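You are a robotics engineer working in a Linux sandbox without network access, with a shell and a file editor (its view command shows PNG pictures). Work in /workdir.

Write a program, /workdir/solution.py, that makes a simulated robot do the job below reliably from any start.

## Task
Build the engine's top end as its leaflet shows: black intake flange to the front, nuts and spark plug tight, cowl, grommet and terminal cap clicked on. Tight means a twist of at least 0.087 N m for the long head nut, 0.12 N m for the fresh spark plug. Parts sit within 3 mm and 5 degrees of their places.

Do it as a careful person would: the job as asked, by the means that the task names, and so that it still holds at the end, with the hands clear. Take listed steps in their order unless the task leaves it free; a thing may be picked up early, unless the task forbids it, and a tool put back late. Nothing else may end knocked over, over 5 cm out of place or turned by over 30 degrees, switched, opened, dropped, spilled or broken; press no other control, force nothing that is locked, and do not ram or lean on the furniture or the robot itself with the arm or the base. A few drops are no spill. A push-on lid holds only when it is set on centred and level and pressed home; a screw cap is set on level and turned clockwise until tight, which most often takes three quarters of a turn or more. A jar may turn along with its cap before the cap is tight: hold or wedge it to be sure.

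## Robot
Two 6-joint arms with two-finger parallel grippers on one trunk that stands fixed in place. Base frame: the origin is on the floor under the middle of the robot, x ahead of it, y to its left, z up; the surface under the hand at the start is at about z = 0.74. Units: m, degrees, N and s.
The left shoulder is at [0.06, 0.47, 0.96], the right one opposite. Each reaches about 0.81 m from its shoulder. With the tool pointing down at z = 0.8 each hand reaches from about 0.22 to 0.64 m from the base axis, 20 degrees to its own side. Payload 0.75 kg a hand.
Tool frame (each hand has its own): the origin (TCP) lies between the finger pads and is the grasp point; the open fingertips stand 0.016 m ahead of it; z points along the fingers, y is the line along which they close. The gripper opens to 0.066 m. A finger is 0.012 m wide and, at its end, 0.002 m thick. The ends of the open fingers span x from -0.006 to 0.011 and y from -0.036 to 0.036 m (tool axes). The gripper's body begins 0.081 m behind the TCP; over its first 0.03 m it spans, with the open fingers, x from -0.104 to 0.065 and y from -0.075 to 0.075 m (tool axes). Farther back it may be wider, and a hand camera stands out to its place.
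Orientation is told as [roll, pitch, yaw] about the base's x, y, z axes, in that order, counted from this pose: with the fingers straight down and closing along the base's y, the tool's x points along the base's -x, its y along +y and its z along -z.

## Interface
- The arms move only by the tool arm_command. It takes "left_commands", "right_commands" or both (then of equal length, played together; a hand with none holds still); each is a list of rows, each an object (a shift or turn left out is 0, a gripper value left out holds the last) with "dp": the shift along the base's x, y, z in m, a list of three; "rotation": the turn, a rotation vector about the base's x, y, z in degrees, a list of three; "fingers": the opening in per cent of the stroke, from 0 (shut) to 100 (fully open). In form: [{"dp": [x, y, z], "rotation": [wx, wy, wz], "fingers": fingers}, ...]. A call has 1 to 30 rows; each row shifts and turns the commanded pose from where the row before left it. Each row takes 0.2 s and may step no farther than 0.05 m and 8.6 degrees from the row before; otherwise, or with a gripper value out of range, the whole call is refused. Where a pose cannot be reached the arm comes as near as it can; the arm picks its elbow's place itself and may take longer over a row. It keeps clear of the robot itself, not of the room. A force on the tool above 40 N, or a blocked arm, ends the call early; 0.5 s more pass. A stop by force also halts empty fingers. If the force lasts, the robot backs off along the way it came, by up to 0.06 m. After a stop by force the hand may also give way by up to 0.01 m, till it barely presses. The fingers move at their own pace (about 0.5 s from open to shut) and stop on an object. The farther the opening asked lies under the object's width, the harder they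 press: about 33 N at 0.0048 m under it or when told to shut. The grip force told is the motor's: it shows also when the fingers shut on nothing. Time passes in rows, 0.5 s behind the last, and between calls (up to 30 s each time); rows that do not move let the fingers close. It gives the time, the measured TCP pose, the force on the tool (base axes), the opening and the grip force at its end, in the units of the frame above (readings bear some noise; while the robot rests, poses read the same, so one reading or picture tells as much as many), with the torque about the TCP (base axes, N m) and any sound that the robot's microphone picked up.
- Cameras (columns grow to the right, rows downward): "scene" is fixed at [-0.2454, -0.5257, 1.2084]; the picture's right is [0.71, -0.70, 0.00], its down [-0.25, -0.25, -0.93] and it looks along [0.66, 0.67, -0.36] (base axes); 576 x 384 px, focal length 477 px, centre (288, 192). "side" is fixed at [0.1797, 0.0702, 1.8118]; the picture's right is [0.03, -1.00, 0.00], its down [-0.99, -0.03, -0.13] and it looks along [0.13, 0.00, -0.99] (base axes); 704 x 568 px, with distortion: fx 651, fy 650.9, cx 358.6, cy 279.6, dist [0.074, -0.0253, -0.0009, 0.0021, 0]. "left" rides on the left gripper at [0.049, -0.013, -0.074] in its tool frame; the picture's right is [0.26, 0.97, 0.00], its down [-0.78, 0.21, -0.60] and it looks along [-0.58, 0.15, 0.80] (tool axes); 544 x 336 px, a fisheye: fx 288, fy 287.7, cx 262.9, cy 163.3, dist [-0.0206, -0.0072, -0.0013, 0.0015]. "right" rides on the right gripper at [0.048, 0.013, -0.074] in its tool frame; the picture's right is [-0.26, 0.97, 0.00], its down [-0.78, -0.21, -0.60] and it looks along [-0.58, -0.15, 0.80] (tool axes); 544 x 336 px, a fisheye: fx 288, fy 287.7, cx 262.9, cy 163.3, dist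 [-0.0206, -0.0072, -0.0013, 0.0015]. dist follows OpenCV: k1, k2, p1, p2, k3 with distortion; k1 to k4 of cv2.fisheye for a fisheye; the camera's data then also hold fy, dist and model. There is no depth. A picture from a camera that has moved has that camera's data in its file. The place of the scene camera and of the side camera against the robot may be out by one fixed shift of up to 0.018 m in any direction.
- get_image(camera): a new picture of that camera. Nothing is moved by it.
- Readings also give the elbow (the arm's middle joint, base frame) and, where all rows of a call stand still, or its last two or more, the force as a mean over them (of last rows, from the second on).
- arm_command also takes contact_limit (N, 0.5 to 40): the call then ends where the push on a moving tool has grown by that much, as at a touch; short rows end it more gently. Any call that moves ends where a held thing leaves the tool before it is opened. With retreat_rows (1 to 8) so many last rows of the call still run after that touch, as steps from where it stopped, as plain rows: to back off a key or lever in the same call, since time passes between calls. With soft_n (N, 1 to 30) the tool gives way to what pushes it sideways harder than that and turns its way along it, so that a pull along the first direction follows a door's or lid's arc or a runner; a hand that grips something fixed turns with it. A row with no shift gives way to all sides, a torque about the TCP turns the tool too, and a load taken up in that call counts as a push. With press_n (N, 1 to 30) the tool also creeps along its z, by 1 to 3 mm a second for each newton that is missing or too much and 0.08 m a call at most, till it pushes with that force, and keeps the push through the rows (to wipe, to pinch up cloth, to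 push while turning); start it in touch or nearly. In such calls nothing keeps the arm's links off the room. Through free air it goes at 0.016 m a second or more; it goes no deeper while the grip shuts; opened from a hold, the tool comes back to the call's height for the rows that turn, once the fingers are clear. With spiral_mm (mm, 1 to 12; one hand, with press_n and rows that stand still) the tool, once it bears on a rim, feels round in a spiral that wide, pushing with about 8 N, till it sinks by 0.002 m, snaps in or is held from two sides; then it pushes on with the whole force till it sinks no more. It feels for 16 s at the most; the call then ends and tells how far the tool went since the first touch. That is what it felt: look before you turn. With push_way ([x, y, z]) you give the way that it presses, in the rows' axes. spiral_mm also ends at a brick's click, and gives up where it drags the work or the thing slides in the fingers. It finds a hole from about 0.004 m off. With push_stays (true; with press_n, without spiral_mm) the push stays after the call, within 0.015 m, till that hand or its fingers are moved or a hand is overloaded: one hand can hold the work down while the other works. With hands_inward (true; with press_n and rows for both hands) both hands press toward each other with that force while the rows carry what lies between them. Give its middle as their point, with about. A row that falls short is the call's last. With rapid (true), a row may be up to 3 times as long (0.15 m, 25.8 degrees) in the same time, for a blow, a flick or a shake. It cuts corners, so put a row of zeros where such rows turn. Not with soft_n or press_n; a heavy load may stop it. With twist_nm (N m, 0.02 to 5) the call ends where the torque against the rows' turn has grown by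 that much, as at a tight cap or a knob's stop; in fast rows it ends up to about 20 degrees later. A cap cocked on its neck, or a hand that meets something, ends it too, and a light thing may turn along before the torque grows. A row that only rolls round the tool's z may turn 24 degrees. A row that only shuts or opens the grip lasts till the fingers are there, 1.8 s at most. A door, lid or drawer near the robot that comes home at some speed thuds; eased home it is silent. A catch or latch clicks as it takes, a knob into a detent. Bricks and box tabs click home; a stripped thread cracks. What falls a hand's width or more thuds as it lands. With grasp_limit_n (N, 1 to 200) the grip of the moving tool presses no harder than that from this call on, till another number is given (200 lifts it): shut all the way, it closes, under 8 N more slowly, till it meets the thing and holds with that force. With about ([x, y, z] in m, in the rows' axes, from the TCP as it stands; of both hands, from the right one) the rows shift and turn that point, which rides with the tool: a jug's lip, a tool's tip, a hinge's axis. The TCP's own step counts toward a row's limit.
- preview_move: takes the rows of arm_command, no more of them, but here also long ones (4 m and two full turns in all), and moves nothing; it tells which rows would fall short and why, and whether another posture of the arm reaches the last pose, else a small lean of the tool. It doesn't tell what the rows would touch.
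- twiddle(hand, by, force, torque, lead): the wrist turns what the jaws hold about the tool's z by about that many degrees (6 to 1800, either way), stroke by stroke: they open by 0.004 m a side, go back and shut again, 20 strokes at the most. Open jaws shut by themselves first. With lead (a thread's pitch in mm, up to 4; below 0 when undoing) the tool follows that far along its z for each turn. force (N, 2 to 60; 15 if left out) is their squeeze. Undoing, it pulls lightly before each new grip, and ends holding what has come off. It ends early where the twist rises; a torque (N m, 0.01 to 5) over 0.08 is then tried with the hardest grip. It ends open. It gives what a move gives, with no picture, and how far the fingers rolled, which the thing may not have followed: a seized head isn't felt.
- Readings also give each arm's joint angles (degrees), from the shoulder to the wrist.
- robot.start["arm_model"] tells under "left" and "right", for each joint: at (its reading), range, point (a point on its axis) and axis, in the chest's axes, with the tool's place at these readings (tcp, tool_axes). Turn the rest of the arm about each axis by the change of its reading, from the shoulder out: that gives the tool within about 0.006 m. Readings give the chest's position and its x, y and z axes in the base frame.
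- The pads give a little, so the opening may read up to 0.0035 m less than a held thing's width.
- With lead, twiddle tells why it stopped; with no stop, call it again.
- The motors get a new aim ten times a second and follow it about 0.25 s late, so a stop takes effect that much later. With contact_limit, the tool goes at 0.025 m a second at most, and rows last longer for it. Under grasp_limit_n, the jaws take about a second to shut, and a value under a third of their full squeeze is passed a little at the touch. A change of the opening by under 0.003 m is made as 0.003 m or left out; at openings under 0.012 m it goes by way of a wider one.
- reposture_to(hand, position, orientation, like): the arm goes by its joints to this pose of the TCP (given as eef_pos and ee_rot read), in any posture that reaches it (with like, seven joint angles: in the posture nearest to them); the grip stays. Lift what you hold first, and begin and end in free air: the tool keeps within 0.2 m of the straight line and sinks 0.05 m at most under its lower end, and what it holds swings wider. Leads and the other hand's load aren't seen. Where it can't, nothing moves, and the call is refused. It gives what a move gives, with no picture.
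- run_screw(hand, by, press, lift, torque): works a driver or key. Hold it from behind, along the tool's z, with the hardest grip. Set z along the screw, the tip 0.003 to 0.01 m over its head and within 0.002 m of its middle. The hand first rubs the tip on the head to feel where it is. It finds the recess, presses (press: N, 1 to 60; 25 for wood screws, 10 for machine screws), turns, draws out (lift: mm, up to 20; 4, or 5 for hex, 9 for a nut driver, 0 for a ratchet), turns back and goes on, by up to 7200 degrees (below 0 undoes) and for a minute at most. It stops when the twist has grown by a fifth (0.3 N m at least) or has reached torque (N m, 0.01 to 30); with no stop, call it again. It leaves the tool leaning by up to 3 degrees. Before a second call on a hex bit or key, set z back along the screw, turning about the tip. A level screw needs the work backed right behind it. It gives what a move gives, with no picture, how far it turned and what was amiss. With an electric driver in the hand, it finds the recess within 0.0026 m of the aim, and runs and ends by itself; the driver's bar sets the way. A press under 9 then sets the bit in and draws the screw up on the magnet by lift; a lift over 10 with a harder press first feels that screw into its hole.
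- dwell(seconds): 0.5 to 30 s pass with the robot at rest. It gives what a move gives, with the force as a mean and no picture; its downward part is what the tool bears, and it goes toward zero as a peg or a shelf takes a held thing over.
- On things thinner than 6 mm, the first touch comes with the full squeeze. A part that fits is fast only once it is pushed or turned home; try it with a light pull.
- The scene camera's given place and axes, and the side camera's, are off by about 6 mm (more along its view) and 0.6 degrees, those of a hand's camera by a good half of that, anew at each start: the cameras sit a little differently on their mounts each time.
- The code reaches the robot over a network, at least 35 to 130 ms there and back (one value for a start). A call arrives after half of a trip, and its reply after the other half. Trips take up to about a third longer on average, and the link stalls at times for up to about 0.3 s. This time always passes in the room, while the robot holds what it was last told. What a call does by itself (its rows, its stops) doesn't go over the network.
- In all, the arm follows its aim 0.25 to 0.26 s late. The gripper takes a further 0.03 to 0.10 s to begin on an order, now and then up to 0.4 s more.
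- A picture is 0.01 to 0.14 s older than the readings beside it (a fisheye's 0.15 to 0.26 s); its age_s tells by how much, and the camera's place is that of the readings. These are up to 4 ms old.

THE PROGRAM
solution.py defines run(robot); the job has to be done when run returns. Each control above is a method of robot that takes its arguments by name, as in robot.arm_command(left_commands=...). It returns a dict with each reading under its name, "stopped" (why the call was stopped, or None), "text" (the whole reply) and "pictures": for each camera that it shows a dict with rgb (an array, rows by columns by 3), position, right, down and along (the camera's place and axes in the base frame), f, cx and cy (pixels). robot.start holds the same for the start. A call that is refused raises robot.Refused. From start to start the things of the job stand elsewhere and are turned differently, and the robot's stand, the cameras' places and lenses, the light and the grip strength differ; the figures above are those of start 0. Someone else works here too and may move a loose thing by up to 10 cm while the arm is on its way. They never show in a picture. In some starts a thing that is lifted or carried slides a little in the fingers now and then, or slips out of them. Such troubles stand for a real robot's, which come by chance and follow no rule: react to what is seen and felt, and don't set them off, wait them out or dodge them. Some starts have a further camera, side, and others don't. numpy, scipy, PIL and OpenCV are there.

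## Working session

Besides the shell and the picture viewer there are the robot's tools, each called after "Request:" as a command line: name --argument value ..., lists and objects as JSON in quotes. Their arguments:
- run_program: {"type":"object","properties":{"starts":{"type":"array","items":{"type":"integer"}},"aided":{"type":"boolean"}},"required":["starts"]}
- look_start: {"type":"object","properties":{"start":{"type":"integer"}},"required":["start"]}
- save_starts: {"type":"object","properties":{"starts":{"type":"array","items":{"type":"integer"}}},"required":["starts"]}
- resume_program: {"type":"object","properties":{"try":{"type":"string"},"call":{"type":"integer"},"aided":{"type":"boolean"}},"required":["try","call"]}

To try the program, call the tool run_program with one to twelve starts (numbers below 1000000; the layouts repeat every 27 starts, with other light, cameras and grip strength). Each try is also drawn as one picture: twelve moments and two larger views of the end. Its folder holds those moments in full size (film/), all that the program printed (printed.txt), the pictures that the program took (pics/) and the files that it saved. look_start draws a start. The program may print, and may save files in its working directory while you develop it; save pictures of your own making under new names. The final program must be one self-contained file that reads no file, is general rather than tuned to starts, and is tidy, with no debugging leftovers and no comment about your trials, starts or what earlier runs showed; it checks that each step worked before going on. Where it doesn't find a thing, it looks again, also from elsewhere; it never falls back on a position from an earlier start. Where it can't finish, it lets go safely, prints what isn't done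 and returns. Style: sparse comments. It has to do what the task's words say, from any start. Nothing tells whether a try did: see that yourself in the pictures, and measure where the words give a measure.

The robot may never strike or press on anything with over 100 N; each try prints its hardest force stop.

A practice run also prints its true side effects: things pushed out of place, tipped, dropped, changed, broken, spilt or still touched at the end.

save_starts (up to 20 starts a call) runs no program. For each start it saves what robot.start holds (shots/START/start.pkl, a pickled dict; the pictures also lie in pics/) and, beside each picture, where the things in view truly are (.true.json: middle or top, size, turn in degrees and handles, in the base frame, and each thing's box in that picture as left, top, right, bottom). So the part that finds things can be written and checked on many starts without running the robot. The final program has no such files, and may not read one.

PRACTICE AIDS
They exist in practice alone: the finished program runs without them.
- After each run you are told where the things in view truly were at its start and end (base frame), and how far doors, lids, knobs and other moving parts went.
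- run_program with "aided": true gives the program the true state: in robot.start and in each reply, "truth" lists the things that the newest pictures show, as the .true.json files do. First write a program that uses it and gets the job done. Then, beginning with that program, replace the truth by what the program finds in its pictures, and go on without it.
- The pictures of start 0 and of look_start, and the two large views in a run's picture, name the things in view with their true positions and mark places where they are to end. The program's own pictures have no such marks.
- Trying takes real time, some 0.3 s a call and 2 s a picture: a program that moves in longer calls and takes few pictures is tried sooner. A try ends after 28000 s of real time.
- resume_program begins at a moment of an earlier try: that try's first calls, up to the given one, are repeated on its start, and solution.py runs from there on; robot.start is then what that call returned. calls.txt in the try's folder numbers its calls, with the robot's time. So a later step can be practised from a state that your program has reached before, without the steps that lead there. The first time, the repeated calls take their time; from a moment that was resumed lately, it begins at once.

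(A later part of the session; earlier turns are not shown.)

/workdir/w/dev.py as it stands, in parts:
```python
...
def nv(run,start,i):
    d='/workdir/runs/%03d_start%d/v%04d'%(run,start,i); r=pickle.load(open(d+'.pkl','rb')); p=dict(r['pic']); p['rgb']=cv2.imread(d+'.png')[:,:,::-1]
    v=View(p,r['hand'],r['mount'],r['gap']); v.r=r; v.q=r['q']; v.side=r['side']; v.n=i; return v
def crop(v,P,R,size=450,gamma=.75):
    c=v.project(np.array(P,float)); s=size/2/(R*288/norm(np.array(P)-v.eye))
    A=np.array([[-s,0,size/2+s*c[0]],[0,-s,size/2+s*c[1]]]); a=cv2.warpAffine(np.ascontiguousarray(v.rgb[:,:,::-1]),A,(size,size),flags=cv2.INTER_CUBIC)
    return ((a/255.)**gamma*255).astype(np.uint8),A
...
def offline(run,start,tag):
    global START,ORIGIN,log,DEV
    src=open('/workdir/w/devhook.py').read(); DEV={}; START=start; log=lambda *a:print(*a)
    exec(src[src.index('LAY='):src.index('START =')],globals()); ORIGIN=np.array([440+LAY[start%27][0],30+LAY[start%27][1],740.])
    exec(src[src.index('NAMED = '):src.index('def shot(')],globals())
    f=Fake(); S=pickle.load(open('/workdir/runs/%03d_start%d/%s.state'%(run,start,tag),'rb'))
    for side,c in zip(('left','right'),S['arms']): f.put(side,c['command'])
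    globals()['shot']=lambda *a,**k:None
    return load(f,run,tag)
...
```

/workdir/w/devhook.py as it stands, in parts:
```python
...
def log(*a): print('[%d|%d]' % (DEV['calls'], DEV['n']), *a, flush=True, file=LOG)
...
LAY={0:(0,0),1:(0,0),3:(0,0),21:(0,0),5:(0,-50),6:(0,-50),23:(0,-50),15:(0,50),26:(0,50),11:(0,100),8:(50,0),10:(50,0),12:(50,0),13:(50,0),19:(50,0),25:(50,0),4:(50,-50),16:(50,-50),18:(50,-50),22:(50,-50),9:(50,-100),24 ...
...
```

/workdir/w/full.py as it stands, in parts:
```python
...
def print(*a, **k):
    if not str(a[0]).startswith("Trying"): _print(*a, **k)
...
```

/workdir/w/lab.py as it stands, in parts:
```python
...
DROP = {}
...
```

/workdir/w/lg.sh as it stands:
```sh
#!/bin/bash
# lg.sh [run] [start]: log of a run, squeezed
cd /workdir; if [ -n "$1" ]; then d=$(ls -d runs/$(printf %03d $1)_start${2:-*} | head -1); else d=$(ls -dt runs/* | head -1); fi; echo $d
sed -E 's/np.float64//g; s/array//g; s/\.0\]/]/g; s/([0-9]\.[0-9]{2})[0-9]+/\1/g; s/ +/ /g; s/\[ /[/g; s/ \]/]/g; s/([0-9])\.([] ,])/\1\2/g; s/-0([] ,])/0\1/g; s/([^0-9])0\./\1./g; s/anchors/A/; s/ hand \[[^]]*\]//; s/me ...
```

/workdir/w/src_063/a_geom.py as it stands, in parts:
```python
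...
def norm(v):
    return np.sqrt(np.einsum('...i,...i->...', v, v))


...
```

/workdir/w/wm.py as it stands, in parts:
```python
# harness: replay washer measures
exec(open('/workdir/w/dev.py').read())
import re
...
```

Request:
run_program --starts '[611,612,613,614,615,616,617,618,619,620,621,622]' --aided true

```text
start 611: the program ran to its end; ended at 2587 s after 1824 calls; force stops 1, the hardest at 40 N; side effects: none; picture: runs/064_start611/film.png
truly, at the start (base frame, m): base gasket middle [0.455, 0.3, 0.756], turned -90.0 degrees; cylinder barrel middle [0.676, 0.21, 0.764], turned 133.0 degrees; copper head gasket middle [0.455, 0.21, 0.756], turned -90.0 degrees; cylinder head middle [0.563, 0.304, 0.754], turned -26.0 degrees; head washer middle [0.435, -0.129, 0.756], turned -90.0 degrees; head washer middle [0.434, -0.16, 0.747], turned -101.0 degrees; head washer middle [0.435, -0.217, 0.756], turned -90.0 degrees; head washer middle [0.435, -0.261, 0.756], turned -90.0 degrees; long head nut middle [0.585, -0.073, 0.745], turned 119.0 degrees; long head nut middle [0.397, -0.123, 0.748], turned -95.0 degrees; long head nut middle [0.476, -0.127, 0.748], turned -77.0 degrees; long head nut middle [0.515, -0.207, 0.748], turned -115.0 degrees; fresh spark plug middle [0.556, -0.149, 0.749], turned 162.0 degrees; red cowl middle [0.608, -0.246, 0.761], turned -75.0 degrees; cowl grommet middle [0.641, -0.147, 0.747], turned -88.0 degrees; terminal cap middle [0.681, -0.199, 0.749], turned 169.0 degrees
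truly, at the end (base frame, m): base gasket middle [0.455, 0.3, 0.756], turned -90.0 degrees; cylinder barrel middle [0.676, 0.21, 0.764], turned 133.0 degrees; copper head gasket middle [0.455, 0.21, 0.756], turned -90.0 degrees; cylinder head middle [0.563, 0.304, 0.754], turned -26.0 degrees; head washer middle [0.435, -0.128, 0.756], turned -90.0 degrees; head washer middle [0.434, -0.218, 0.756], turned -172.0 degrees; head washer middle [0.438, -0.172, 0.756], turned -90.0 degrees; head washer middle [0.456, -0.138, 0.741], turned -67.0 degrees; long head nut middle [0.585, -0.073, 0.745], turned 119.0 degrees; long head nut middle [0.397, -0.123, 0.748], turned -95.0 degrees; long head nut middle [0.476, -0.127, 0.748], turned -77.0 degrees; long head nut middle [0.515, -0.207, 0.748], turned -115.0 degrees; fresh spark plug middle [0.556, -0.149, 0.749], turned 162.0 degrees; red cowl middle [0.608, -0.246, 0.761], turned -75.0 degrees; cowl grommet middle [0.641, -0.147, 0.747], turned -88.0 degrees; terminal cap middle [0.681, -0.199, 0.749], turned 169.0 degrees
done 0 t=2587 real 3083 cpu 440

start 612: the program ran to its end; ended at 2375 s after 1748 calls; force stops 0; side effects: none; picture: runs/064_start612/film.png
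truly, at the start (base frame, m): base gasket middle [0.354, 0.244, 0.756], turned -82.0 degrees; cylinder barrel middle [0.398, -0.03, 0.764], turned 33.0 degrees; copper head gasket middle [0.359, 0.157, 0.756], turned -89.0 degrees; cylinder head middle [0.559, 0.223, 0.754], turned 85.0 degrees; head washer middle [0.328, -0.179, 0.756], turned -89.0 degrees; head washer middle [0.335, -0.223, 0.756], turned -90.0 degrees; head washer middle [0.336, -0.267, 0.756], turned -88.0 degrees; head washer middle [0.335, -0.311, 0.756], turned -90.0 degrees; long head nut middle [0.448, -0.122, 0.748], turned -94.0 degrees; long head nut middle [0.411, -0.225, 0.745], turned 99.0 degrees; long head nut middle [0.493, -0.138, 0.748], turned -129.0 degrees; long head nut middle [0.424, -0.32, 0.748], turned -68.0 degrees; fresh spark plug middle [0.465, -0.17, 0.767], turned -90.0 degrees; red cowl middle [0.512, -0.269, 0.761], turned -148.0 degrees; cowl grommet middle [0.604, -0.12, 0.747], turned 66.0 degrees; terminal cap middle [0.54, -0.134, 0.749], turned 175.0 degrees
truly, at the end (base frame, m): base gasket middle [0.354, 0.244, 0.756], turned -82.0 degrees; cylinder barrel middle [0.398, -0.03, 0.764], turned 33.0 degrees; copper head gasket middle [0.359, 0.157, 0.756], turned -89.0 degrees; cylinder head middle [0.559, 0.223, 0.754], turned 85.0 degrees; head washer middle [0.28, -0.34, 0.741], turned 60.0 degrees; head washer middle [0.335, -0.223, 0.756], turned -90.0 degrees; head washer middle [0.336, -0.267, 0.756], turned -88.0 degrees; head washer middle [0.336, -0.311, 0.756], turned -90.0 degrees; long head nut middle [0.448, -0.122, 0.748], turned -94.0 degrees; long head nut middle [0.411, -0.225, 0.745], turned 99.0 degrees; long head nut middle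 [0.493, -0.138, 0.748], turned -129.0 degrees; long head nut middle [0.424, -0.32, 0.748], turned -68.0 degrees; fresh spark plug middle [0.465, -0.17, 0.767], turned -90.0 degrees; red cowl middle [0.512, -0.269, 0.761], turned -148.0 degrees; cowl grommet middle [0.604, -0.12, 0.747], turned 66.0 degrees; terminal cap middle [0.54, -0.134, 0.749], turned 175.0 degrees
done 0 t=2375 real 3018 cpu 459

start 613: the program ran to its end; ended at 2674 s after 1970 calls; force stops 0; side effects: none; picture: runs/064_start613/film.png
truly, at the start (base frame, m): base gasket middle [0.355, 0.3, 0.756], turned -90.0 degrees; cylinder barrel middle [0.541, 0.163, 0.764], turned -130.0 degrees; copper head gasket middle [0.355, 0.21, 0.756], turned -90.0 degrees; cylinder head middle [0.474, 0.263, 0.754], turned -71.0 degrees; head washer middle [0.335, -0.129, 0.756], turned -90.0 degrees; head washer middle [0.331, -0.161, 0.747], turned -90.0 degrees; head washer middle [0.335, -0.217, 0.756], turned -90.0 degrees; head washer middle [0.335, -0.261, 0.756], turned -90.0 degrees; long head nut middle [0.416, -0.145, 0.748], turned -100.0 degrees; long head nut middle [0.432, -0.061, 0.748], turned -66.0 degrees; long head nut middle [0.278, -0.113, 0.748], turned -68.0 degrees; long head nut middle [0.394, -0.213, 0.748], turned -57.0 degrees; fresh spark plug middle [0.465, -0.12, 0.767], turned -90.0 degrees; red cowl middle [0.475, -0.247, 0.761], turned -102.0 degrees; cowl grommet middle [0.538, -0.134, 0.747], turned -65.0 degrees; terminal cap middle [0.569, -0.252, 0.756], turned -57.0 degrees
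truly, at the end (base frame, m): base gasket middle [0.355, 0.3, 0.756], turned -90.0 degrees; cylinder barrel middle [0.541, 0.163, 0.764], turned -130.0 degrees; copper head gasket middle [0.355, 0.21, 0.756], turned -90.0 degrees; cylinder head middle [0.474, 0.263, 0.754], turned -71.0 degrees; head washer middle [0.344, -0.161, 0.747], turned 119.0 degrees; head washer middle [0.332, -0.158, 0.747], turned -86.0 degrees; head washer middle [0.379, -0.06, 0.746], turned 60.0 degrees; head washer middle [0.337, -0.263, 0.756], turned -84.0 degrees; long head nut middle [0.416, -0.145, 0.748], turned -100.0 degrees; long head nut middle [0.432, -0.061, 0.748], turned -66.0 degrees; long head nut middle [0.278, -0.113, 0.748], turned -68.0 degrees; long head nut middle [0.394, -0.213, 0.748], turned -57.0 degrees; fresh spark plug middle [0.465, -0.12, 0.767], turned -90.0 degrees; red cowl middle [0.475, -0.247, 0.761], turned -102.0 degrees; cowl grommet middle [0.538, -0.134, 0.747], turned -65.0 degrees; terminal cap middle [0.569, -0.252, 0.756], turned -57.0 degrees
done 0 t=2674 real 3103 cpu 380

start 614: the program ran to its end; ended at 2607 s after 1818 calls; force stops 0; side effects: none; picture: runs/064_start614/film.png
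truly, at the start (base frame, m): base gasket middle [0.405, 0.3, 0.756], turned -90.0 degrees; cylinder barrel middle [0.63, 0.172, 0.764], turned -150.0 degrees; copper head gasket middle [0.405, 0.21, 0.756], turned -90.0 degrees; cylinder head middle [0.524, 0.195, 0.754], turned -81.0 degrees; head washer middle [0.385, -0.129, 0.756], turned -90.0 degrees; head washer middle [0.385, -0.173, 0.756], turned -90.0 degrees; head washer middle [0.386, -0.204, 0.747], turned -80.0 degrees; head washer middle [0.385, -0.261, 0.756], turned -90.0 degrees; long head nut middle [0.496, -0.064, 0.745], turned -139.0 degrees; long head nut middle [0.425, -0.186, 0.745], turned 119.0 degrees; long head nut middle [0.436, -0.151, 0.748], turned -64.0 degrees; long head nut middle [0.351, -0.162, 0.748], turned -89.0 degrees; fresh spark plug middle [0.515, -0.12, 0.767], turned -90.0 degrees; red cowl middle [0.509, -0.191, 0.761], turned -108.0 degrees; cowl grommet middle [0.671, -0.139, 0.747], turned -96.0 degrees; terminal cap middle [0.583, -0.148, 0.756], turned -60.0 degrees
truly, at the end (base frame, m): base gasket middle [0.405, 0.3, 0.756], turned -90.0 degrees; cylinder barrel middle [0.63, 0.172, 0.764], turned -150.0 degrees; copper head gasket middle [0.405, 0.21, 0.756], turned -90.0 degrees; cylinder head middle [0.524, 0.195, 0.754], turned -81.0 degrees; head washer middle [0.385, -0.129, 0.756], turned -90.0 degrees; head washer middle [0.385, -0.173, 0.756], turned -90.0 degrees; head washer middle [0.386, -0.204, 0.747], turned -80.0 degrees; head washer middle [0.386, -0.26, 0.756], turned 67.0 degrees; long head nut middle [0.496, -0.064, 0.745], turned -139.0 degrees; long head nut middle [0.425, -0.186, 0.745], turned 118.0 degrees; long head nut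 middle [0.437, -0.15, 0.748], turned -58.0 degrees; long head nut middle [0.351, -0.162, 0.748], turned -89.0 degrees; fresh spark plug middle [0.515, -0.12, 0.767], turned -90.0 degrees; red cowl middle [0.509, -0.191, 0.761], turned -108.0 degrees; cowl grommet middle [0.671, -0.139, 0.747], turned -96.0 degrees; terminal cap middle [0.583, -0.148, 0.756], turned -60.0 degrees
done 0 t=2607 real 3007 cpu 352

start 615: the program ran to its end; ended at 2398 s after 1584 calls; force stops 0; side effects: none; picture: runs/064_start615/film.png
truly, at the start (base frame, m): base gasket middle [0.302, 0.305, 0.756], turned -82.0 degrees; cylinder barrel middle [0.503, 0.145, 0.764], turned -128.0 degrees; copper head gasket middle [0.308, 0.208, 0.756], turned -89.0 degrees; cylinder head middle [0.476, 0.341, 0.754], turned 137.0 degrees; head washer middle [0.285, -0.129, 0.756], turned -90.0 degrees; head washer middle [0.285, -0.182, 0.751], turned -94.0 degrees; head washer middle [0.285, -0.217, 0.756], turned -90.0 degrees; head washer middle [0.285, -0.261, 0.756], turned -90.0 degrees; long head nut middle [0.479, -0.101, 0.748], turned -83.0 degrees; long head nut middle [0.347, -0.149, 0.748], turned -104.0 degrees; long head nut middle [0.244, -0.171, 0.745], turned -80.0 degrees; long head nut middle [0.232, -0.135, 0.748], turned -63.0 degrees; fresh spark plug middle [0.415, -0.12, 0.767], turned -90.0 degrees; red cowl middle [0.44, -0.25, 0.761], turned -91.0 degrees; cowl grommet middle [0.565, -0.116, 0.747], turned -82.0 degrees; terminal cap middle [0.504, -0.213, 0.756], turned -97.0 degrees
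truly, at the end (base frame, m): base gasket middle [0.302, 0.305, 0.756], turned -82.0 degrees; cylinder barrel middle [0.503, 0.145, 0.764], turned -128.0 degrees; copper head gasket middle [0.308, 0.208, 0.756], turned -89.0 degrees; cylinder head middle [0.476, 0.341, 0.754], turned 137.0 degrees; head washer middle [0.285, -0.128, 0.756], turned -91.0 degrees; head washer middle [0.286, -0.184, 0.747], turned -103.0 degrees; head washer middle [0.286, -0.217, 0.756], turned -22.0 degrees; head washer middle [0.285, -0.261, 0.756], turned -90.0 degrees; long head nut middle [0.479, -0.101, 0.748], turned -83.0 degrees; long head nut middle [0.347, -0.149, 0.748], turned -104.0 degrees; long head nut middle [0.233, -0.2, 0.745], turned -89.0 degrees; long head nut middle [0.232, -0.135, 0.748], turned -63.0 degrees; fresh spark plug middle [0.415, -0.12, 0.767], turned -90.0 degrees; red cowl middle [0.44, -0.25, 0.761], turned -91.0 degrees; cowl grommet middle [0.565, -0.116, 0.747], turned -82.0 degrees; terminal cap middle [0.504, -0.213, 0.756], turned -97.0 degrees
done 0 t=2398 real 3069 cpu 481

start 616: the program ran to its end; ended at 3006 s after 2368 calls; force stops 1, the hardest at 40 N; side effects: none; picture: runs/064_start616/film.png
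truly, at the start (base frame, m): base gasket middle [0.354, 0.252, 0.756], turned -90.0 degrees; cylinder barrel middle [0.404, -0.078, 0.764], turned 86.0 degrees; copper head gasket middle [0.355, 0.16, 0.756], turned -90.0 degrees; cylinder head middle [0.533, 0.304, 0.754], turned 23.0 degrees; head washer middle [0.335, -0.179, 0.756], turned -90.0 degrees; head washer middle [0.339, -0.237, 0.747], turned -88.0 degrees; head washer middle [0.335, -0.267, 0.756], turned -90.0 degrees; head washer middle [0.335, -0.311, 0.756], turned -90.0 degrees; long head nut middle [0.464, -0.115, 0.748], turned -68.0 degrees; long head nut middle [0.377, -0.208, 0.745], turned -97.0 degrees; long head nut middle [0.278, -0.184, 0.748], turned -83.0 degrees; long head nut middle [0.378, -0.288, 0.748], turned -62.0 degrees; fresh spark plug middle [0.465, -0.17, 0.767], turned -90.0 degrees; red cowl middle [0.461, -0.268, 0.761], turned -100.0 degrees; cowl grommet middle [0.566, -0.197, 0.747], turned -118.0 degrees; terminal cap middle [0.695, -0.232, 0.756], turned -57.0 degrees
truly, at the end (base frame, m): base gasket middle [0.354, 0.252, 0.756], turned -90.0 degrees; cylinder barrel middle [0.407, -0.075, 0.764], turned 86.0 degrees; copper head gasket middle [0.355, 0.16, 0.756], turned -90.0 degrees; cylinder head middle [0.533, 0.304, 0.754], turned 23.0 degrees; head washer middle [0.335, -0.179, 0.756], turned -90.0 degrees; head washer middle [0.339, -0.237, 0.747], turned -88.0 degrees; head washer middle [0.335, -0.267, 0.756], turned -90.0 degrees; head washer middle [0.335, -0.311, 0.756], turned -90.0 degrees; long head nut middle [0.389, -0.206, 0.745], turned 31.0 degrees; long head nut middle [0.42, -0.131, 0.745], turned -152.0 degrees; long head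 nut middle [0.412, -0.329, 0.745], turned -35.0 degrees; long head nut middle [0.376, -0.287, 0.748], turned -79.0 degrees; fresh spark plug middle [0.465, -0.17, 0.767], turned -90.0 degrees; red cowl middle [0.461, -0.268, 0.761], turned -100.0 degrees; cowl grommet middle [0.566, -0.197, 0.747], turned -118.0 degrees; terminal cap middle [0.695, -0.232, 0.756], turned -57.0 degrees
done 0 t=3006 real 3030 cpu 252

start 617: the program ran to its end; ended at 2848 s after 2151 calls; force stops 11, the hardest at 56 N; side effects: none; picture: runs/064_start617/film.png
truly, at the start (base frame, m): base gasket middle [0.305, 0.25, 0.756], turned -90.0 degrees; cylinder barrel middle [0.409, 0.104, 0.764], turned 36.0 degrees; copper head gasket middle [0.309, 0.157, 0.756], turned -91.0 degrees; cylinder head middle [0.528, 0.293, 0.754], turned -57.0 degrees; head washer middle [0.285, -0.179, 0.756], turned -90.0 degrees; head washer middle [0.285, -0.223, 0.756], turned -90.0 degrees; head washer middle [0.285, -0.28, 0.747], turned -95.0 degrees; head washer middle [0.285, -0.311, 0.756], turned -90.0 degrees; long head nut middle [0.472, -0.169, 0.748], turned -67.0 degrees; long head nut middle [0.257, -0.132, 0.745], turned 119.0 degrees; long head nut middle [0.451, -0.33, 0.748], turned -88.0 degrees; long head nut middle [0.231, -0.199, 0.748], turned -54.0 degrees; fresh spark plug middle [0.415, -0.17, 0.767], turned -90.0 degrees; red cowl middle [0.426, -0.251, 0.761], turned -103.0 degrees; cowl grommet middle [0.56, -0.196, 0.747], turned -79.0 degrees; terminal cap middle [0.508, -0.258, 0.749], turned 171.0 degrees
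truly, at the end (base frame, m): base gasket middle [0.305, 0.25, 0.756], turned -90.0 degrees; cylinder barrel middle [0.409, 0.104, 0.764], turned 36.0 degrees; copper head gasket middle [0.309, 0.157, 0.756], turned -91.0 degrees; cylinder head middle [0.528, 0.293, 0.754], turned -57.0 degrees; head washer middle [0.285, -0.179, 0.756], turned -90.0 degrees; head washer middle [0.286, -0.222, 0.756], turned 89.0 degrees; head washer middle [0.285, -0.28, 0.747], turned -95.0 degrees; head washer middle [0.285, -0.311, 0.756], turned -90.0 degrees; long head nut middle [0.45, -0.14, 0.745], turned -153.0 degrees; long head nut middle [0.33, -0.012, 0.745], turned 18.0 degrees; long head nut middle [0.302, -0.042, 0.745], turned 152.0 degrees; long head nut middle [0.262, -0.226, 0.745], turned -11.0 degrees; fresh spark plug middle [0.415, -0.17, 0.767], turned -90.0 degrees; red cowl middle [0.426, -0.251, 0.761], turned -103.0 degrees; cowl grommet middle [0.56, -0.196, 0.747], turned -79.0 degrees; terminal cap middle [0.508, -0.258, 0.749], turned 171.0 degrees
done 0 t=2848 real 3045 cpu 384

start 618: the program ran to its end; ended at 3212 s after 2270 calls; force stops 0; side effects: top end nut1 on the floor; picture: runs/064_start618/film.png
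truly, at the start (base frame, m): base gasket middle [0.357, 0.403, 0.756], turned -87.0 degrees; cylinder barrel middle [0.549, 0.266, 0.764], turned 98.0 degrees; copper head gasket middle [0.355, 0.31, 0.756], turned -90.0 degrees; cylinder head middle [0.515, 0.39, 0.754], turned 28.0 degrees; head washer middle [0.329, -0.029, 0.756], turned -88.0 degrees; head washer middle [0.34, -0.082, 0.751], turned -93.0 degrees; head washer middle [0.338, -0.13, 0.747], turned -91.0 degrees; head washer middle [0.335, -0.161, 0.756], turned -90.0 degrees; long head nut middle [0.409, -0.008, 0.745], turned -77.0 degrees; long head nut middle [0.506, 0.022, 0.748], turned -103.0 degrees; long head nut middle [0.291, -0.101, 0.748], turned -124.0 degrees; long head nut middle [0.379, -0.153, 0.748], turned -120.0 degrees; fresh spark plug middle [0.465, -0.02, 0.767], turned -90.0 degrees; red cowl middle [0.456, -0.148, 0.761], turned -84.0 degrees; cowl grommet middle [0.604, -0.006, 0.747], turned -92.0 degrees; terminal cap middle [0.533, -0.021, 0.749], turned 173.0 degrees
truly, at the end (base frame, m): base gasket middle [0.357, 0.403, 0.756], turned -87.0 degrees; cylinder barrel middle [0.542, 0.281, 0.764], turned 100.0 degrees; copper head gasket middle [0.355, 0.31, 0.756], turned -90.0 degrees; cylinder head middle [0.515, 0.39, 0.754], turned 28.0 degrees; head washer middle [0.329, -0.029, 0.756], turned -88.0 degrees; head washer middle [0.34, -0.082, 0.751], turned -93.0 degrees; head washer middle [0.338, -0.13, 0.747], turned -91.0 degrees; head washer middle [0.335, -0.161, 0.756], turned -90.0 degrees; long head nut middle [0.381, 0.04, 0.745], turned 122.0 degrees; long head nut middle [0.469, 0.29, 0.005], turned 94.0 degrees; long head nut middle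 [0.364, 0.04, 0.745], turned -147.0 degrees; long head nut middle [0.379, -0.153, 0.748], turned -120.0 degrees; fresh spark plug middle [0.372, 0.049, 0.763], turned -63.0 degrees; red cowl middle [0.458, -0.151, 0.761], turned -83.0 degrees; cowl grommet middle [0.604, -0.006, 0.747], turned -92.0 degrees; terminal cap middle [0.533, -0.021, 0.749], turned 173.0 degrees
done 0 t=3212 real 3007 cpu 249

start 619: the program ran to its end; ended at 1424 s after 906 calls; force stops 0; side effects: none; picture: runs/064_start619/film.png
truly, at the start (base frame, m): base gasket middle [0.355, 0.3, 0.756], turned -90.0 degrees; cylinder barrel middle [0.4, -0.027, 0.764], turned 107.0 degrees; copper head gasket middle [0.355, 0.205, 0.756], turned -95.0 degrees; cylinder head middle [0.44, 0.281, 0.754], turned -74.0 degrees; head washer middle [0.335, -0.129, 0.756], turned -90.0 degrees; head washer middle [0.33, -0.159, 0.747], turned -86.0 degrees; head washer middle [0.335, -0.217, 0.756], turned -90.0 degrees; head washer middle [0.335, -0.261, 0.756], turned -90.0 degrees; long head nut middle [0.5, -0.163, 0.748], turned -77.0 degrees; long head nut middle [0.374, -0.111, 0.748], turned -112.0 degrees; long head nut middle [0.289, -0.204, 0.748], turned -87.0 degrees; long head nut middle [0.373, -0.157, 0.748], turned -84.0 degrees; fresh spark plug middle [0.433, -0.139, 0.749], turned 100.0 degrees; red cowl middle [0.502, -0.238, 0.761], turned 44.0 degrees; cowl grommet middle [0.524, -0.079, 0.747], turned -91.0 degrees; terminal cap middle [0.581, -0.105, 0.756], turned -55.0 degrees
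truly, at the end (base frame, m): base gasket middle [0.355, 0.3, 0.756], turned -90.0 degrees; cylinder barrel middle [0.4, -0.027, 0.764], turned 107.0 degrees; copper head gasket middle [0.355, 0.205, 0.756], turned -95.0 degrees; cylinder head middle [0.44, 0.281, 0.754], turned -74.0 degrees; head washer middle [0.335, -0.129, 0.756], turned -90.0 degrees; head washer middle [0.33, -0.159, 0.747], turned -86.0 degrees; head washer middle [0.335, -0.217, 0.756], turned -90.0 degrees; head washer middle [0.335, -0.261, 0.756], turned -90.0 degrees; long head nut middle [0.499, -0.164, 0.748], turned -74.0 degrees; long head nut middle [0.374, -0.111, 0.748], turned -112.0 degrees; long head nut middle [0.289, -0.204, 0.748], turned -87.0 degrees; long head nut middle [0.373, -0.157, 0.748], turned -84.0 degrees; fresh spark plug middle [0.463, -0.119, 0.764], turned -4.0 degrees; red cowl middle [0.502, -0.238, 0.761], turned 44.0 degrees; cowl grommet middle [0.524, -0.079, 0.747], turned -91.0 degrees; terminal cap middle [0.583, -0.003, 0.749], turned 157.0 degrees
done 0 t=1424 real 1941 cpu 352

start 620: the program ran to its end; ended at 2272 s after 1435 calls; force stops 0; side effects: none; picture: runs/064_start620/film.png
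truly, at the start (base frame, m): base gasket middle [0.305, 0.35, 0.756], turned -90.0 degrees; cylinder barrel middle [0.43, 0.187, 0.764], turned 55.0 degrees; copper head gasket middle [0.305, 0.26, 0.756], turned -90.0 degrees; cylinder head middle [0.402, 0.383, 0.754], turned 115.0 degrees; head washer middle [0.285, -0.079, 0.756], turned -90.0 degrees; head washer middle [0.285, -0.123, 0.756], turned -90.0 degrees; head washer middle [0.281, -0.179, 0.747], turned -89.0 degrees; head washer middle [0.285, -0.211, 0.756], turned -90.0 degrees; long head nut middle [0.366, -0.082, 0.748], turned -99.0 degrees; long head nut middle [0.393, -0.017, 0.748], turned -67.0 degrees; long head nut middle [0.325, -0.152, 0.748], turned -84.0 degrees; long head nut middle [0.246, -0.205, 0.748], turned -106.0 degrees; fresh spark plug middle [0.415, -0.07, 0.767], turned -90.0 degrees; red cowl middle [0.423, -0.191, 0.761], turned -71.0 degrees; cowl grommet middle [0.579, -0.074, 0.747], turned -18.0 degrees; terminal cap middle [0.5, -0.131, 0.749], turned 76.0 degrees
truly, at the end (base frame, m): base gasket middle [0.305, 0.35, 0.756], turned -90.0 degrees; cylinder barrel middle [0.479, 0.243, 0.764], turned 53.0 degrees; copper head gasket middle [0.305, 0.26, 0.756], turned -90.0 degrees; cylinder head middle [0.402, 0.383, 0.754], turned 115.0 degrees; head washer middle [0.285, -0.079, 0.756], turned -90.0 degrees; head washer middle [0.285, -0.123, 0.756], turned -90.0 degrees; head washer middle [0.281, -0.179, 0.747], turned -89.0 degrees; head washer middle [0.285, -0.211, 0.756], turned -90.0 degrees; long head nut middle [0.366, -0.082, 0.748], turned -99.0 degrees; long head nut middle [0.402, 0.004, 0.748], turned -55.0 degrees; long head nut middle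 [0.325, -0.152, 0.748], turned -84.0 degrees; long head nut middle [0.246, -0.205, 0.748], turned -106.0 degrees; fresh spark plug middle [0.392, -0.017, 0.748], turned 64.0 degrees; red cowl middle [0.423, -0.191, 0.761], turned -71.0 degrees; cowl grommet middle [0.334, -0.016, 0.747], turned -61.0 degrees; terminal cap middle [0.423, -0.013, 0.749], turned 44.0 degrees
done 0 t=2272 real 3127 cpu 663

start 621: the program ran to its end; ended at 2460 s after 1587 calls; force stops 0; side effects: none; picture: runs/064_start621/film.png
truly, at the start (base frame, m): base gasket middle [0.305, 0.3, 0.756], turned -90.0 degrees; cylinder barrel middle [0.309, 0.404, 0.764], turned -166.0 degrees; copper head gasket middle [0.304, 0.21, 0.756], turned -88.0 degrees; cylinder head middle [0.531, 0.213, 0.754], turned 114.0 degrees; head washer middle [0.281, -0.141, 0.747], turned -85.0 degrees; head washer middle [0.285, -0.173, 0.756], turned -90.0 degrees; head washer middle [0.284, -0.205, 0.747], turned -88.0 degrees; head washer middle [0.285, -0.251, 0.751], turned -88.0 degrees; long head nut middle [0.427, -0.07, 0.748], turned -81.0 degrees; long head nut middle [0.264, -0.065, 0.748], turned -127.0 degrees; long head nut middle [0.351, -0.142, 0.748], turned -102.0 degrees; long head nut middle [0.319, -0.155, 0.748], turned -92.0 degrees; fresh spark plug middle [0.415, -0.12, 0.767], turned -90.0 degrees; red cowl middle [0.45, -0.223, 0.761], turned 48.0 degrees; cowl grommet middle [0.507, -0.106, 0.747], turned -97.0 degrees; terminal cap middle [0.56, -0.138, 0.756], turned -68.0 degrees
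truly, at the end (base frame, m): base gasket middle [0.306, 0.272, 0.754], turned -95.0 degrees; cylinder barrel middle [0.309, 0.404, 0.764], turned -166.0 degrees; copper head gasket middle [0.348, 0.12, 0.758], turned 66.0 degrees; cylinder head middle [0.531, 0.213, 0.754], turned 114.0 degrees; head washer middle [0.281, -0.141, 0.747], turned -85.0 degrees; head washer middle [0.285, -0.173, 0.756], turned -90.0 degrees; head washer middle [0.284, -0.205, 0.747], turned -88.0 degrees; head washer middle [0.285, -0.251, 0.751], turned -88.0 degrees; long head nut middle [0.427, -0.07, 0.748], turned -81.0 degrees; long head nut middle [0.264, -0.065, 0.748], turned -127.0 degrees; long head nut middle [0.351, -0.142, 0.748], turned -102.0 degrees; long head nut middle [0.319, -0.155, 0.748], turned -92.0 degrees; fresh spark plug middle [0.415, -0.12, 0.767], turned -90.0 degrees; red cowl middle [0.45, -0.223, 0.761], turned 48.0 degrees; cowl grommet middle [0.577, -0.018, 0.747], turned 89.0 degrees; terminal cap middle [0.56, -0.138, 0.756], turned -68.0 degrees
done 0 t=2460 real 3204 cpu 576

start 622: the program ran to its end; ended at 2542 s after 1765 calls; force stops 0; side effects: none; picture: runs/064_start622/film.png
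truly, at the start (base frame, m): base gasket middle [0.305, 0.3, 0.756], turned -90.0 degrees; cylinder barrel middle [0.407, 0.168, 0.764], turned 163.0 degrees; copper head gasket middle [0.305, 0.21, 0.756], turned -90.0 degrees; cylinder head middle [0.418, 0.285, 0.754], turned -75.0 degrees; head washer middle [0.285, -0.129, 0.756], turned -90.0 degrees; head washer middle [0.282, -0.188, 0.747], turned -92.0 degrees; head washer middle [0.285, -0.217, 0.756], turned -90.0 degrees; head washer middle [0.285, -0.261, 0.756], turned -90.0 degrees; long head nut middle [0.366, -0.06, 0.745], turned -141.0 degrees; long head nut middle [0.341, -0.101, 0.748], turned -62.0 degrees; long head nut middle [0.349, -0.183, 0.748], turned -114.0 degrees; long head nut middle [0.354, -0.273, 0.745], turned 169.0 degrees; fresh spark plug middle [0.415, -0.12, 0.767], turned -90.0 degrees; red cowl middle [0.433, -0.194, 0.761], turned -93.0 degrees; cowl grommet middle [0.5, -0.08, 0.747], turned -88.0 degrees; terminal cap middle [0.463, -0.262, 0.756], turned -69.0 degrees
truly, at the end (base frame, m): 
done 0 t=2542 real 3047 cpu 511
```

```bash
cd /workdir; cat > w/cy.py <<'EOF'
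import sys,glob,re
for d in sorted(glob.glob('/workdir/runs/%03d_start*'%int(sys.argv[1]))):
    out=[]
    for l in open(d+'/log.txt'):
        if '] DROP' in l: out.append(' | '+l.split()[2][:2])
        elif '] search' in l: out.append('s')
        elif '] set down' in l: out.append('+')
        elif 'TROUBLE' in l:
            t=l.split('TROUBLE ')[1]; t=re.sub(r'the (base gasket|copper gasket|spark plug|terminal cap|washer|nut|barrel|head|cowl|grommet) ?','',t)
            out.append('<%s@%s>'%(' '.join(t.replace('the ','').replace('is ','').replace('fingers ','').split()[:2]),l[1:l.index('|')]))
        elif 'STOPPED' in l: out.append('FAIL@'+l[1:l.index('|')])
        elif ' STOP ' in l and 'force' in l: out.append('F')
        elif 'Traceback' in l: out.append('CRASH')
    print(d[-3:]+':'+''.join(out))
EOF
python w/cy.py 64
```

```text
611: | wasssss+ | wasssssssssssFAIL@709++ | wa+ | wa+ | wa<slipped from@1022>+ | wa+<seems to@1157> | wa<slipped from@1213><slipped from@1259>+<slipped from@1345>F+ | wa+ | wa+ | wa+ | wa+ | wa+
612: | wa+ | wa+ | wa+ | wa<slipped from@522>+ | wa+ | wa<slipped from@751>+ | wa+ | wa+ | wa+ | wa+ | wa+ | wa+ | wa<slipped from@1406>+ | wa+ | wa+ | wa+ | wa
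613: | wa+ | wa+ | wassssssssssssssFAIL@684 | was<slipped from@791>+<seems to@877> | wa+ | wa+<seems to@1053> | wa+ | wa+<seems to@1246> | wa+<seems to@1346> | wa+ | wa+ | wa+ | wa+ | wa<slipped from@1780>sssss<missed@1968>
614:<seems to@201> | wa+<seems to@306> | wa+ | wa+<seems to@506> | wa+<seems to@614> | wa+<seems to@715> | wa+ | wa+<seems to@914> | wa+ | wa+ | wa+<seems to@1208> | wa+ | wa+ | wa+<seems to@1514> | wa+ | wa+<seems to@1712> | wa+<seems to@1816>
615: | wa+ | wa<slipped from@352>+ | wa+ | wa+ | wa+ | wa+ | wa+ | wa+ | wa+ | wa+ | wa+ | wa+ | wa+ | wa<slipped from@1473> | wa+
616:+ | nu+ | nu | nu | nu | nu+<no longer@536>+ | nu<no longer@641>+ | nu | nu+ | nu+ | nu+<no longer@963>+ | nu++ | nu+ | nu | nu++<no longer@1362> | nu+ | nu++ | nu++ | nu+ | nu+ | nu+ | nu++ | nuF+ | nu | nu | nu++ | nu | nu
617: | nusss | nu | nu | nussss<no longer@618>sssssssssFAIL@758 | nu | nu | nu | nu+F<right arm@1028>+F<right arm@1124>+F<right arm@1214>+F<right arm@1299>+FAIL@1367 | nu | nusssF<right arm@1588>+F<right arm@1676>+F<right arm@1767>+F<right arm@1853>+F<right arm@1939>FAIL@1939 | nuF<right arm@2011> | nu+F<right arm@2129>
618: | nu | nu | nu | nu | nu | nu | nu | nu+<missed@730><missed@788><no longer@817>+ | nu | nu<missed@992><no longer@1001><lab slipped@1046>+ | nu | nu | nu | nu | nusss<no longer@1489> | nussss<no longer@1694><no longer@1703>sssssssssFAIL@1838 | nu | nu | nussss<no longer@2133><no longer@2142><no longer@2151>sssssssFAIL@2268
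619: | sp | te+ | sp+ | te<no longer@439><no longer@465>s<no longer@508>sssssssssssssFAIL@774 | te<no arm@832><no arm@841><no arm@850><no arm@859><no arm@868><no arm@877><no arm@886><no arm@895><no arm@904>FAIL@904
620: | sp | te | grssssssssssssssFAIL@590 | te++<no longer@723> | gr | te+<no longer@880> | gr | tess | gr | te+<no longer@1165> | gr | te | gr | te+
621: | ba | co<slipped from@277> | gr | basssss<missed@567><missed@596><missed@627><slipped from@652>+ | co<slipped from@775>++ | gr | ba<missed@986><missed@1014><slipped from@1039> | co+<no longer@1170>+ | gr | bassssssssssssssFAIL@1584
622: | ba | he | co | ba | he | co | ba | he | co | ba | he | co | ba+<no longer@799> | hesssssssssssssFAIL@1113 | ba | he | ba | hessss<no longer@1407><no longer@1434><no longer@1458><no longer@1487>sssssssssFAIL@1632<no longer@1641>sss<no longer@1763>
```

```bash
cd /workdir; cat > w/lw.sh <<'EOF'
#!/bin/bash
# lw.sh run start from to
/workdir/w/lg.sh $1 $2 | awk -F'[][|]' -v a=$3 -v b=$4 '$2>=a && $2<=b' | grep -v '\] land' | cut -c1-${5:-170}
EOF
chmod +x w/lw.sh; w/lw.sh 64 617 930 1130
```

```text
[931|178] gap 9.1 for 10 force 32.9 miss [-.8 0 -.9]
[934|178] CYCLE ok
[936|178] DROP nut [-198 -168 77] 11
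[941|178] === deliver 8 nut t=1201 real 1167
[960|182] found nut [((.7), ([-178, -206, 5]), 89)]
[960|182] plan nut right cost 663 direct 663 pick 633 way 62 w 10 end 1 tilt 48 
[969|184] examine nut right [((.85), ([-.49, .09, -.24]), 89)] TRUE[-178 -206 5] err[-.6 -.2 -.2] yaw 29 tilt 90
[969|184] plan nut right cost 646 direct 646 pick 621 way 12 w 10 end 1 tilt 66 
[969|184] plan washer right cost 50 direct inf pick 3 way 10 w 14 end 0 tilt 0 stage [-155 -203 15] lean 0
[978|186] examine washer right [((.88), ([-.37, -.15, .01]), 2)] TRUE[-155 -203 16] err[-.6 0 -.1] tilt 0
[978|186] plan washer right cost 50 direct inf pick 2 way 10 w 14 end 0 tilt 0 stage [-155 -203 15] lean 0
[982|187] last look .87/84 [0 0 0 -.2 -.1 -.1] TRUE[-155 -203 16] err[-.5 .1 0] tilt 0
[991|187] gap 13.3 for 14 force 9.4 miss [1.3 1.3 0]
[1003|187] set down [.2 -.1 0 .3 .3 .3] F [-3 -4 7] miss [.3 .3 .3]
[1007|187] === deliver 8 nut t=1291 real 1296
[1007|187] plan nut right cost 646 direct 646 pick 621 way 12 w 10 end 1 tilt 66 
[1016|189] examine nut right [((.88), ([-.04, -.2 , .19]), 89)] TRUE[-178 -206 5] err[-.6 -.4 -.2] yaw 29 tilt 90
[1016|189] plan nut right cost 640 direct 640 pick 590 way 13 w 10 end 1 tilt 60 
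[1020|190] last look .92/142 [0 0 0 0 0 -.1] TRUE[-178 -206 5] err[-.6 -.3 -.5] yaw 29 tilt 90
[1028|190] STOP reposture_to stopped (right hand): the force on the tool passed its limit at 40 N (the readings are from after the stop); the commanded pose is now the Md
[1028|190] TROUBLE the right arm was stopped on its way 
[1048|194] found nut [((.63), ([-178, -207, 6]), 88)]
[1048|194] found washer [((1.0), ([-155, -260, 7]), 3), ((1.0), ([-153, -203, 16]), 2), ((1.0), ([-155, -291, 16]), 1), ((.98), ([-155, -159, 16]), 4)]
[1048|194] === deliver 8 nut t=1343 real 1360
[1048|194] plan nut right cost 605 direct 605 pick 576 way 62 w 10 end 1 tilt 48 
[1057|196] examine nut right [((.83), ([-.81, .19, -.44]), 89)] TRUE[-178 -206 5] err[-.8 -.5 .1] yaw 30 tilt 90
[1057|196] plan nut right cost 601 direct 601 pick 545 way 83 w 10 end 1 tilt 78 
[1057|196] plan washer right cost 52 direct inf pick 4 way 10 w 14 end 0 tilt 0 stage [-155 -203 15] lean 0
[1066|198] examine washer right [((.92), ([-.72, .2 , -.25]), 2)] TRUE[-153 -203 16] err[-1.1 .2 -.2] tilt 0
[1066|198] plan washer right cost 52 direct inf pick 4 way 10 w 14 end 0 tilt 0 stage [-155 -203 15] lean 0
[1070|199] last look .83/82 [0 0 0 -.1 .3 0] TRUE[-153 -203 16] err[-1 .1 -.3] tilt 0
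[1079|199] gap 13.3 for 14 force 10.0 miss [.7 .4 0]
[1094|199] set down [0 -.1 -.1 .4 .4 -.3] F [-2 -4 6] miss [.4 .4 -.3]
[1098|199] === deliver 8 nut t=1426 real 1455
[1098|199] plan nut right cost 601 direct 601 pick 545 way 83 w 10 end 1 tilt 78 
[1107|201] examine nut right [((.83), ([-.04, .07, .1]), 89)] TRUE[-178 -206 5] err[-.8 -.3 -.1] yaw 29 tilt 90
[1107|201] plan nut right cost 605 direct 605 pick 549 way 83 w 10 end 1 tilt 78 
[1111|202] last look .73/142 [0 0 0 -.1 .2 .1] TRUE[-178 -206 5] err[-.7 -.3 -.5] yaw 28 tilt 90
[1124|202] STOP reposture_to stopped (right hand): the force on the tool passed its limit at 44 N (the readings are from after the stop); the commanded pose is now the Md
[1124|202] TROUBLE the right arm was stopped on its way 
```

```bash
cd /workdir; w/lw.sh 64 617 450 760 130| grep -v ' plan '; w/lw.sh 64 617 215 330 130| grep -E 'DROP|found|search|examine';  w/lw.sh 64 617 1400 1590 130| grep -E 'DROP|found|search|examine|plan'; cat w/sh.py | head -20
```

```text
[450|91] last look .76/142 [0 0 0 -.3 -.4 0] TRUE[17 -175 8] err[-.8 .4 0] yaw -1 tilt 0
[458|91] gap 9.1 for 10 force 33.3 miss [.6 .9 -.1]
[461|91] CYCLE ok
[463|91] DROP nut [-77 -57 117] 12
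[464|91] SOUND {} ['heard: thud']
[468|91] === deliver 8 nut t=582 real 611
[485|95] found nut []
[485|95] search 3 (170, False) [89 21]
[503|98] found nut []
[503|98] search 3 (170, False) [-111 -105]
[516|101] found nut []
[516|101] search 18 (280, False) [-20 5]
[586|117] found nut []
[586|117] search 6 (230, True) [-75 -55]
[607|122] found nut [((.58), ([-110, 8, 5]), 89)]
[618|124] examine nut left [((.53), ([-.12, -.03, -.18]), 90)] TRUE[-110 8 5] err[-.1 .3 -.2] yaw 30 tilt 90
[618|124] TROUBLE the nut is no longer where it was 
[618|124] === deliver 8 nut t=787 real 799
[638|128] found nut []
[638|128] search 4 (150, True) [0 0]
[660|132] found nut []
[660|132] search 3 (170, False) [230 -169]
[673|135] found nut []
[673|135] search 3 (170, False) [349 -137]
[686|138] found nut []
[686|138] search 3 (170, False) [418 -197]
[691|139] found nut []
[691|139] search 3 (170, False) [-29 -278]
[704|142] found nut []
[704|142] search 3 (170, False) [-154 575]
[719|145] found nut []
[719|145] search 3 (170, False) [62 541]
[732|148] found nut []
[732|148] search 3 (170, False) [384 335]
[745|151] found nut []
[745|151] search 3 (170, False) [-43 560]
[758|154] found nut []
[758|154] STOPPED the nut cannot be found
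[758|154] === deliver 8 nut t=975 real 957
[221|49] DROP nut [-186 -138 56] 96
[245|53] found nut []
[245|53] search 3 (170, False) [-221 -118]
[258|56] found nut []
[258|56] search 3 (170, False) [78 -1]
[267|58] found nut []
[267|58] search 18 (280, False) [-20 5]
[1419|242] found nut [((.68), ([15, -161, 5]), 90)]
[1419|242] plan nut right cost 67 direct 67 pick 47 way 58 w 10 end 1 tilt 72 
[1428|244] examine nut right [((.82), ([-.4 , .3 , -.18]), 90)] TRUE[15 -161 5] err[-.4 -.1 -.1] yaw -29 tilt 90
[1428|244] plan nut right cost 68 direct 68 pick 48 way 58 w 10 end 1 tilt 72 
[1448|245] DROP nut [-160 -7 69] 93
[1475|249] found nut []
[1475|249] search 3 (170, False) [78 -13]
[1484|251] found nut []
[1484|251] search 3 (170, False) [-156 573]
[1499|254] found nut []
[1499|254] search 18 (280, False) [-20 5]
[1567|270] found nut [((.72), ([-178, -207, 5]), 90)]
[1567|270] plan nut right cost 660 direct 660 pick 631 way 62 w 10 end 1 tilt 48 
[1576|272] examine nut right [((.81), ([-.87, .2 , -.07]), 90)] TRUE[-178 -206 5] err[-.9 -.6 -.1] yaw -30 tilt 90
[1576|272] plan nut right cost 286 direct 286 pick 257 way 15 w 10 end 1 tilt 48 
import sys,glob,cv2
sys.path.insert(0,'/workdir/w')
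from mont import mont
# sh.py run start [cols scale] [indices]
run,start=int(sys.argv[1]),sys.argv[2]; cols=int(sys.argv[3]) if len(sys.argv)>3 else 4; sc=float(sys.argv[4]) if len(sys.argv)>4 else .8
d='/workdir/runs/%03d_start%s/'%(run,start); fs=[]
for a in sys.argv[5:]:
    k='v' if a[0]=='v' else 'o'; a=a.lstrip('vo'); r=a.split('-')
    for i in range(int(r[0]),int(r[-1])+1): fs+=glob.glob(d+'%s%04d.%s'%(k,i,'jpg' if k=='o' else 'png'))
fs=fs or sorted(glob.glob(d+'o*.jpg'))
ims=[cv2.imread(f)[::-1,::-1].copy() if f.endswith('png') else cv2.imread(f) for f in fs]
mont(ims,cols,'/workdir/w/m.png',sc,[f[-8:-4] if f.endswith('png') else '' for f in fs]); print(len(fs))
```

```bash
cd /workdir; cat > w/cv.py <<'EOF'
# cv.py run start n:x,y,z,R ...  (several groups split by /)
exec(open('/workdir/w/dev.py').read())
ims=[]
for g in ' '.join(sys.argv[1:]).split('/'):
    run,start,*items=g.split()
    for it in items:
        ns,p=it.split(':'); *P,R=map(float,p.split(','))
        for n in ns.split(','):
            a=crop(nv(int(run),int(start),int(n)),P,R,300)[0]; cv2.putText(a,'%s %s'%(start,n),(4,16),0,.55,(0,255,255),2); ims.append(a)
c=min(len(ims),5)
while len(ims)%c: ims.append(ims[0]*0)
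cv2.imwrite('/workdir/w/m.png',np.vstack([np.hstack(ims[i:i+c]) for i in range(0,len(ims),c)]))
EOF
cat > w/tv.py <<'EOF'
# tv.py run start from to name: true places of a kind in these views
exec(open('/workdir/w/dev.py').read())
src=open('/workdir/w/devhook.py').read(); exec(src[src.index('LAY='):src.index('START =')])
run,start,a,b=map(int,sys.argv[1:5]); O=np.array([440+LAY[start%27][0],30+LAY[start%27][1],740.]); S={}
for n in range(a,b):
    v=nv(run,start,n)
    for t in v.r['truth'] or []:
        if sys.argv[5] in t['name']:
            P=np.array(t['centre'])*1e3-O; S.setdefault((*P.round().astype(int).tolist(),t['yaw'],t.get('tilt')),[]).append('%d(%d)'%(n,norm(P-v.eye)))
for k,v in S.items(): print(k,' '.join(sorted(v,key=lambda s:int(s[s.index('(')+1:-1]))[:7]))
EOF
python w/tv.py 64 617 245 270 'head nut';  python w/cv.py 64 617 122,123:-110,8,5,45 245,246,247:-138,-22,5,60
```

```text
(34, -148, 8, -70.0, 0) 250(152) 249(182) 267(248) 268(269) 266(281) 248(300) 265(313)
(-110, 8, 5, 18.0, 90) 245(261) 248(266) 250(272) 249(276) 246(281) 247(286) 254(287)
(-138, -22, 5, 152.0, 90) 248(260) 247(270) 245(271) 250(278) 246(282) 262(282) 249(283)
(-178, -206, 5, -11.0, 90) 263(274) 247(283) 264(292) 248(296) 250(298) 262(299) 249(311)
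```

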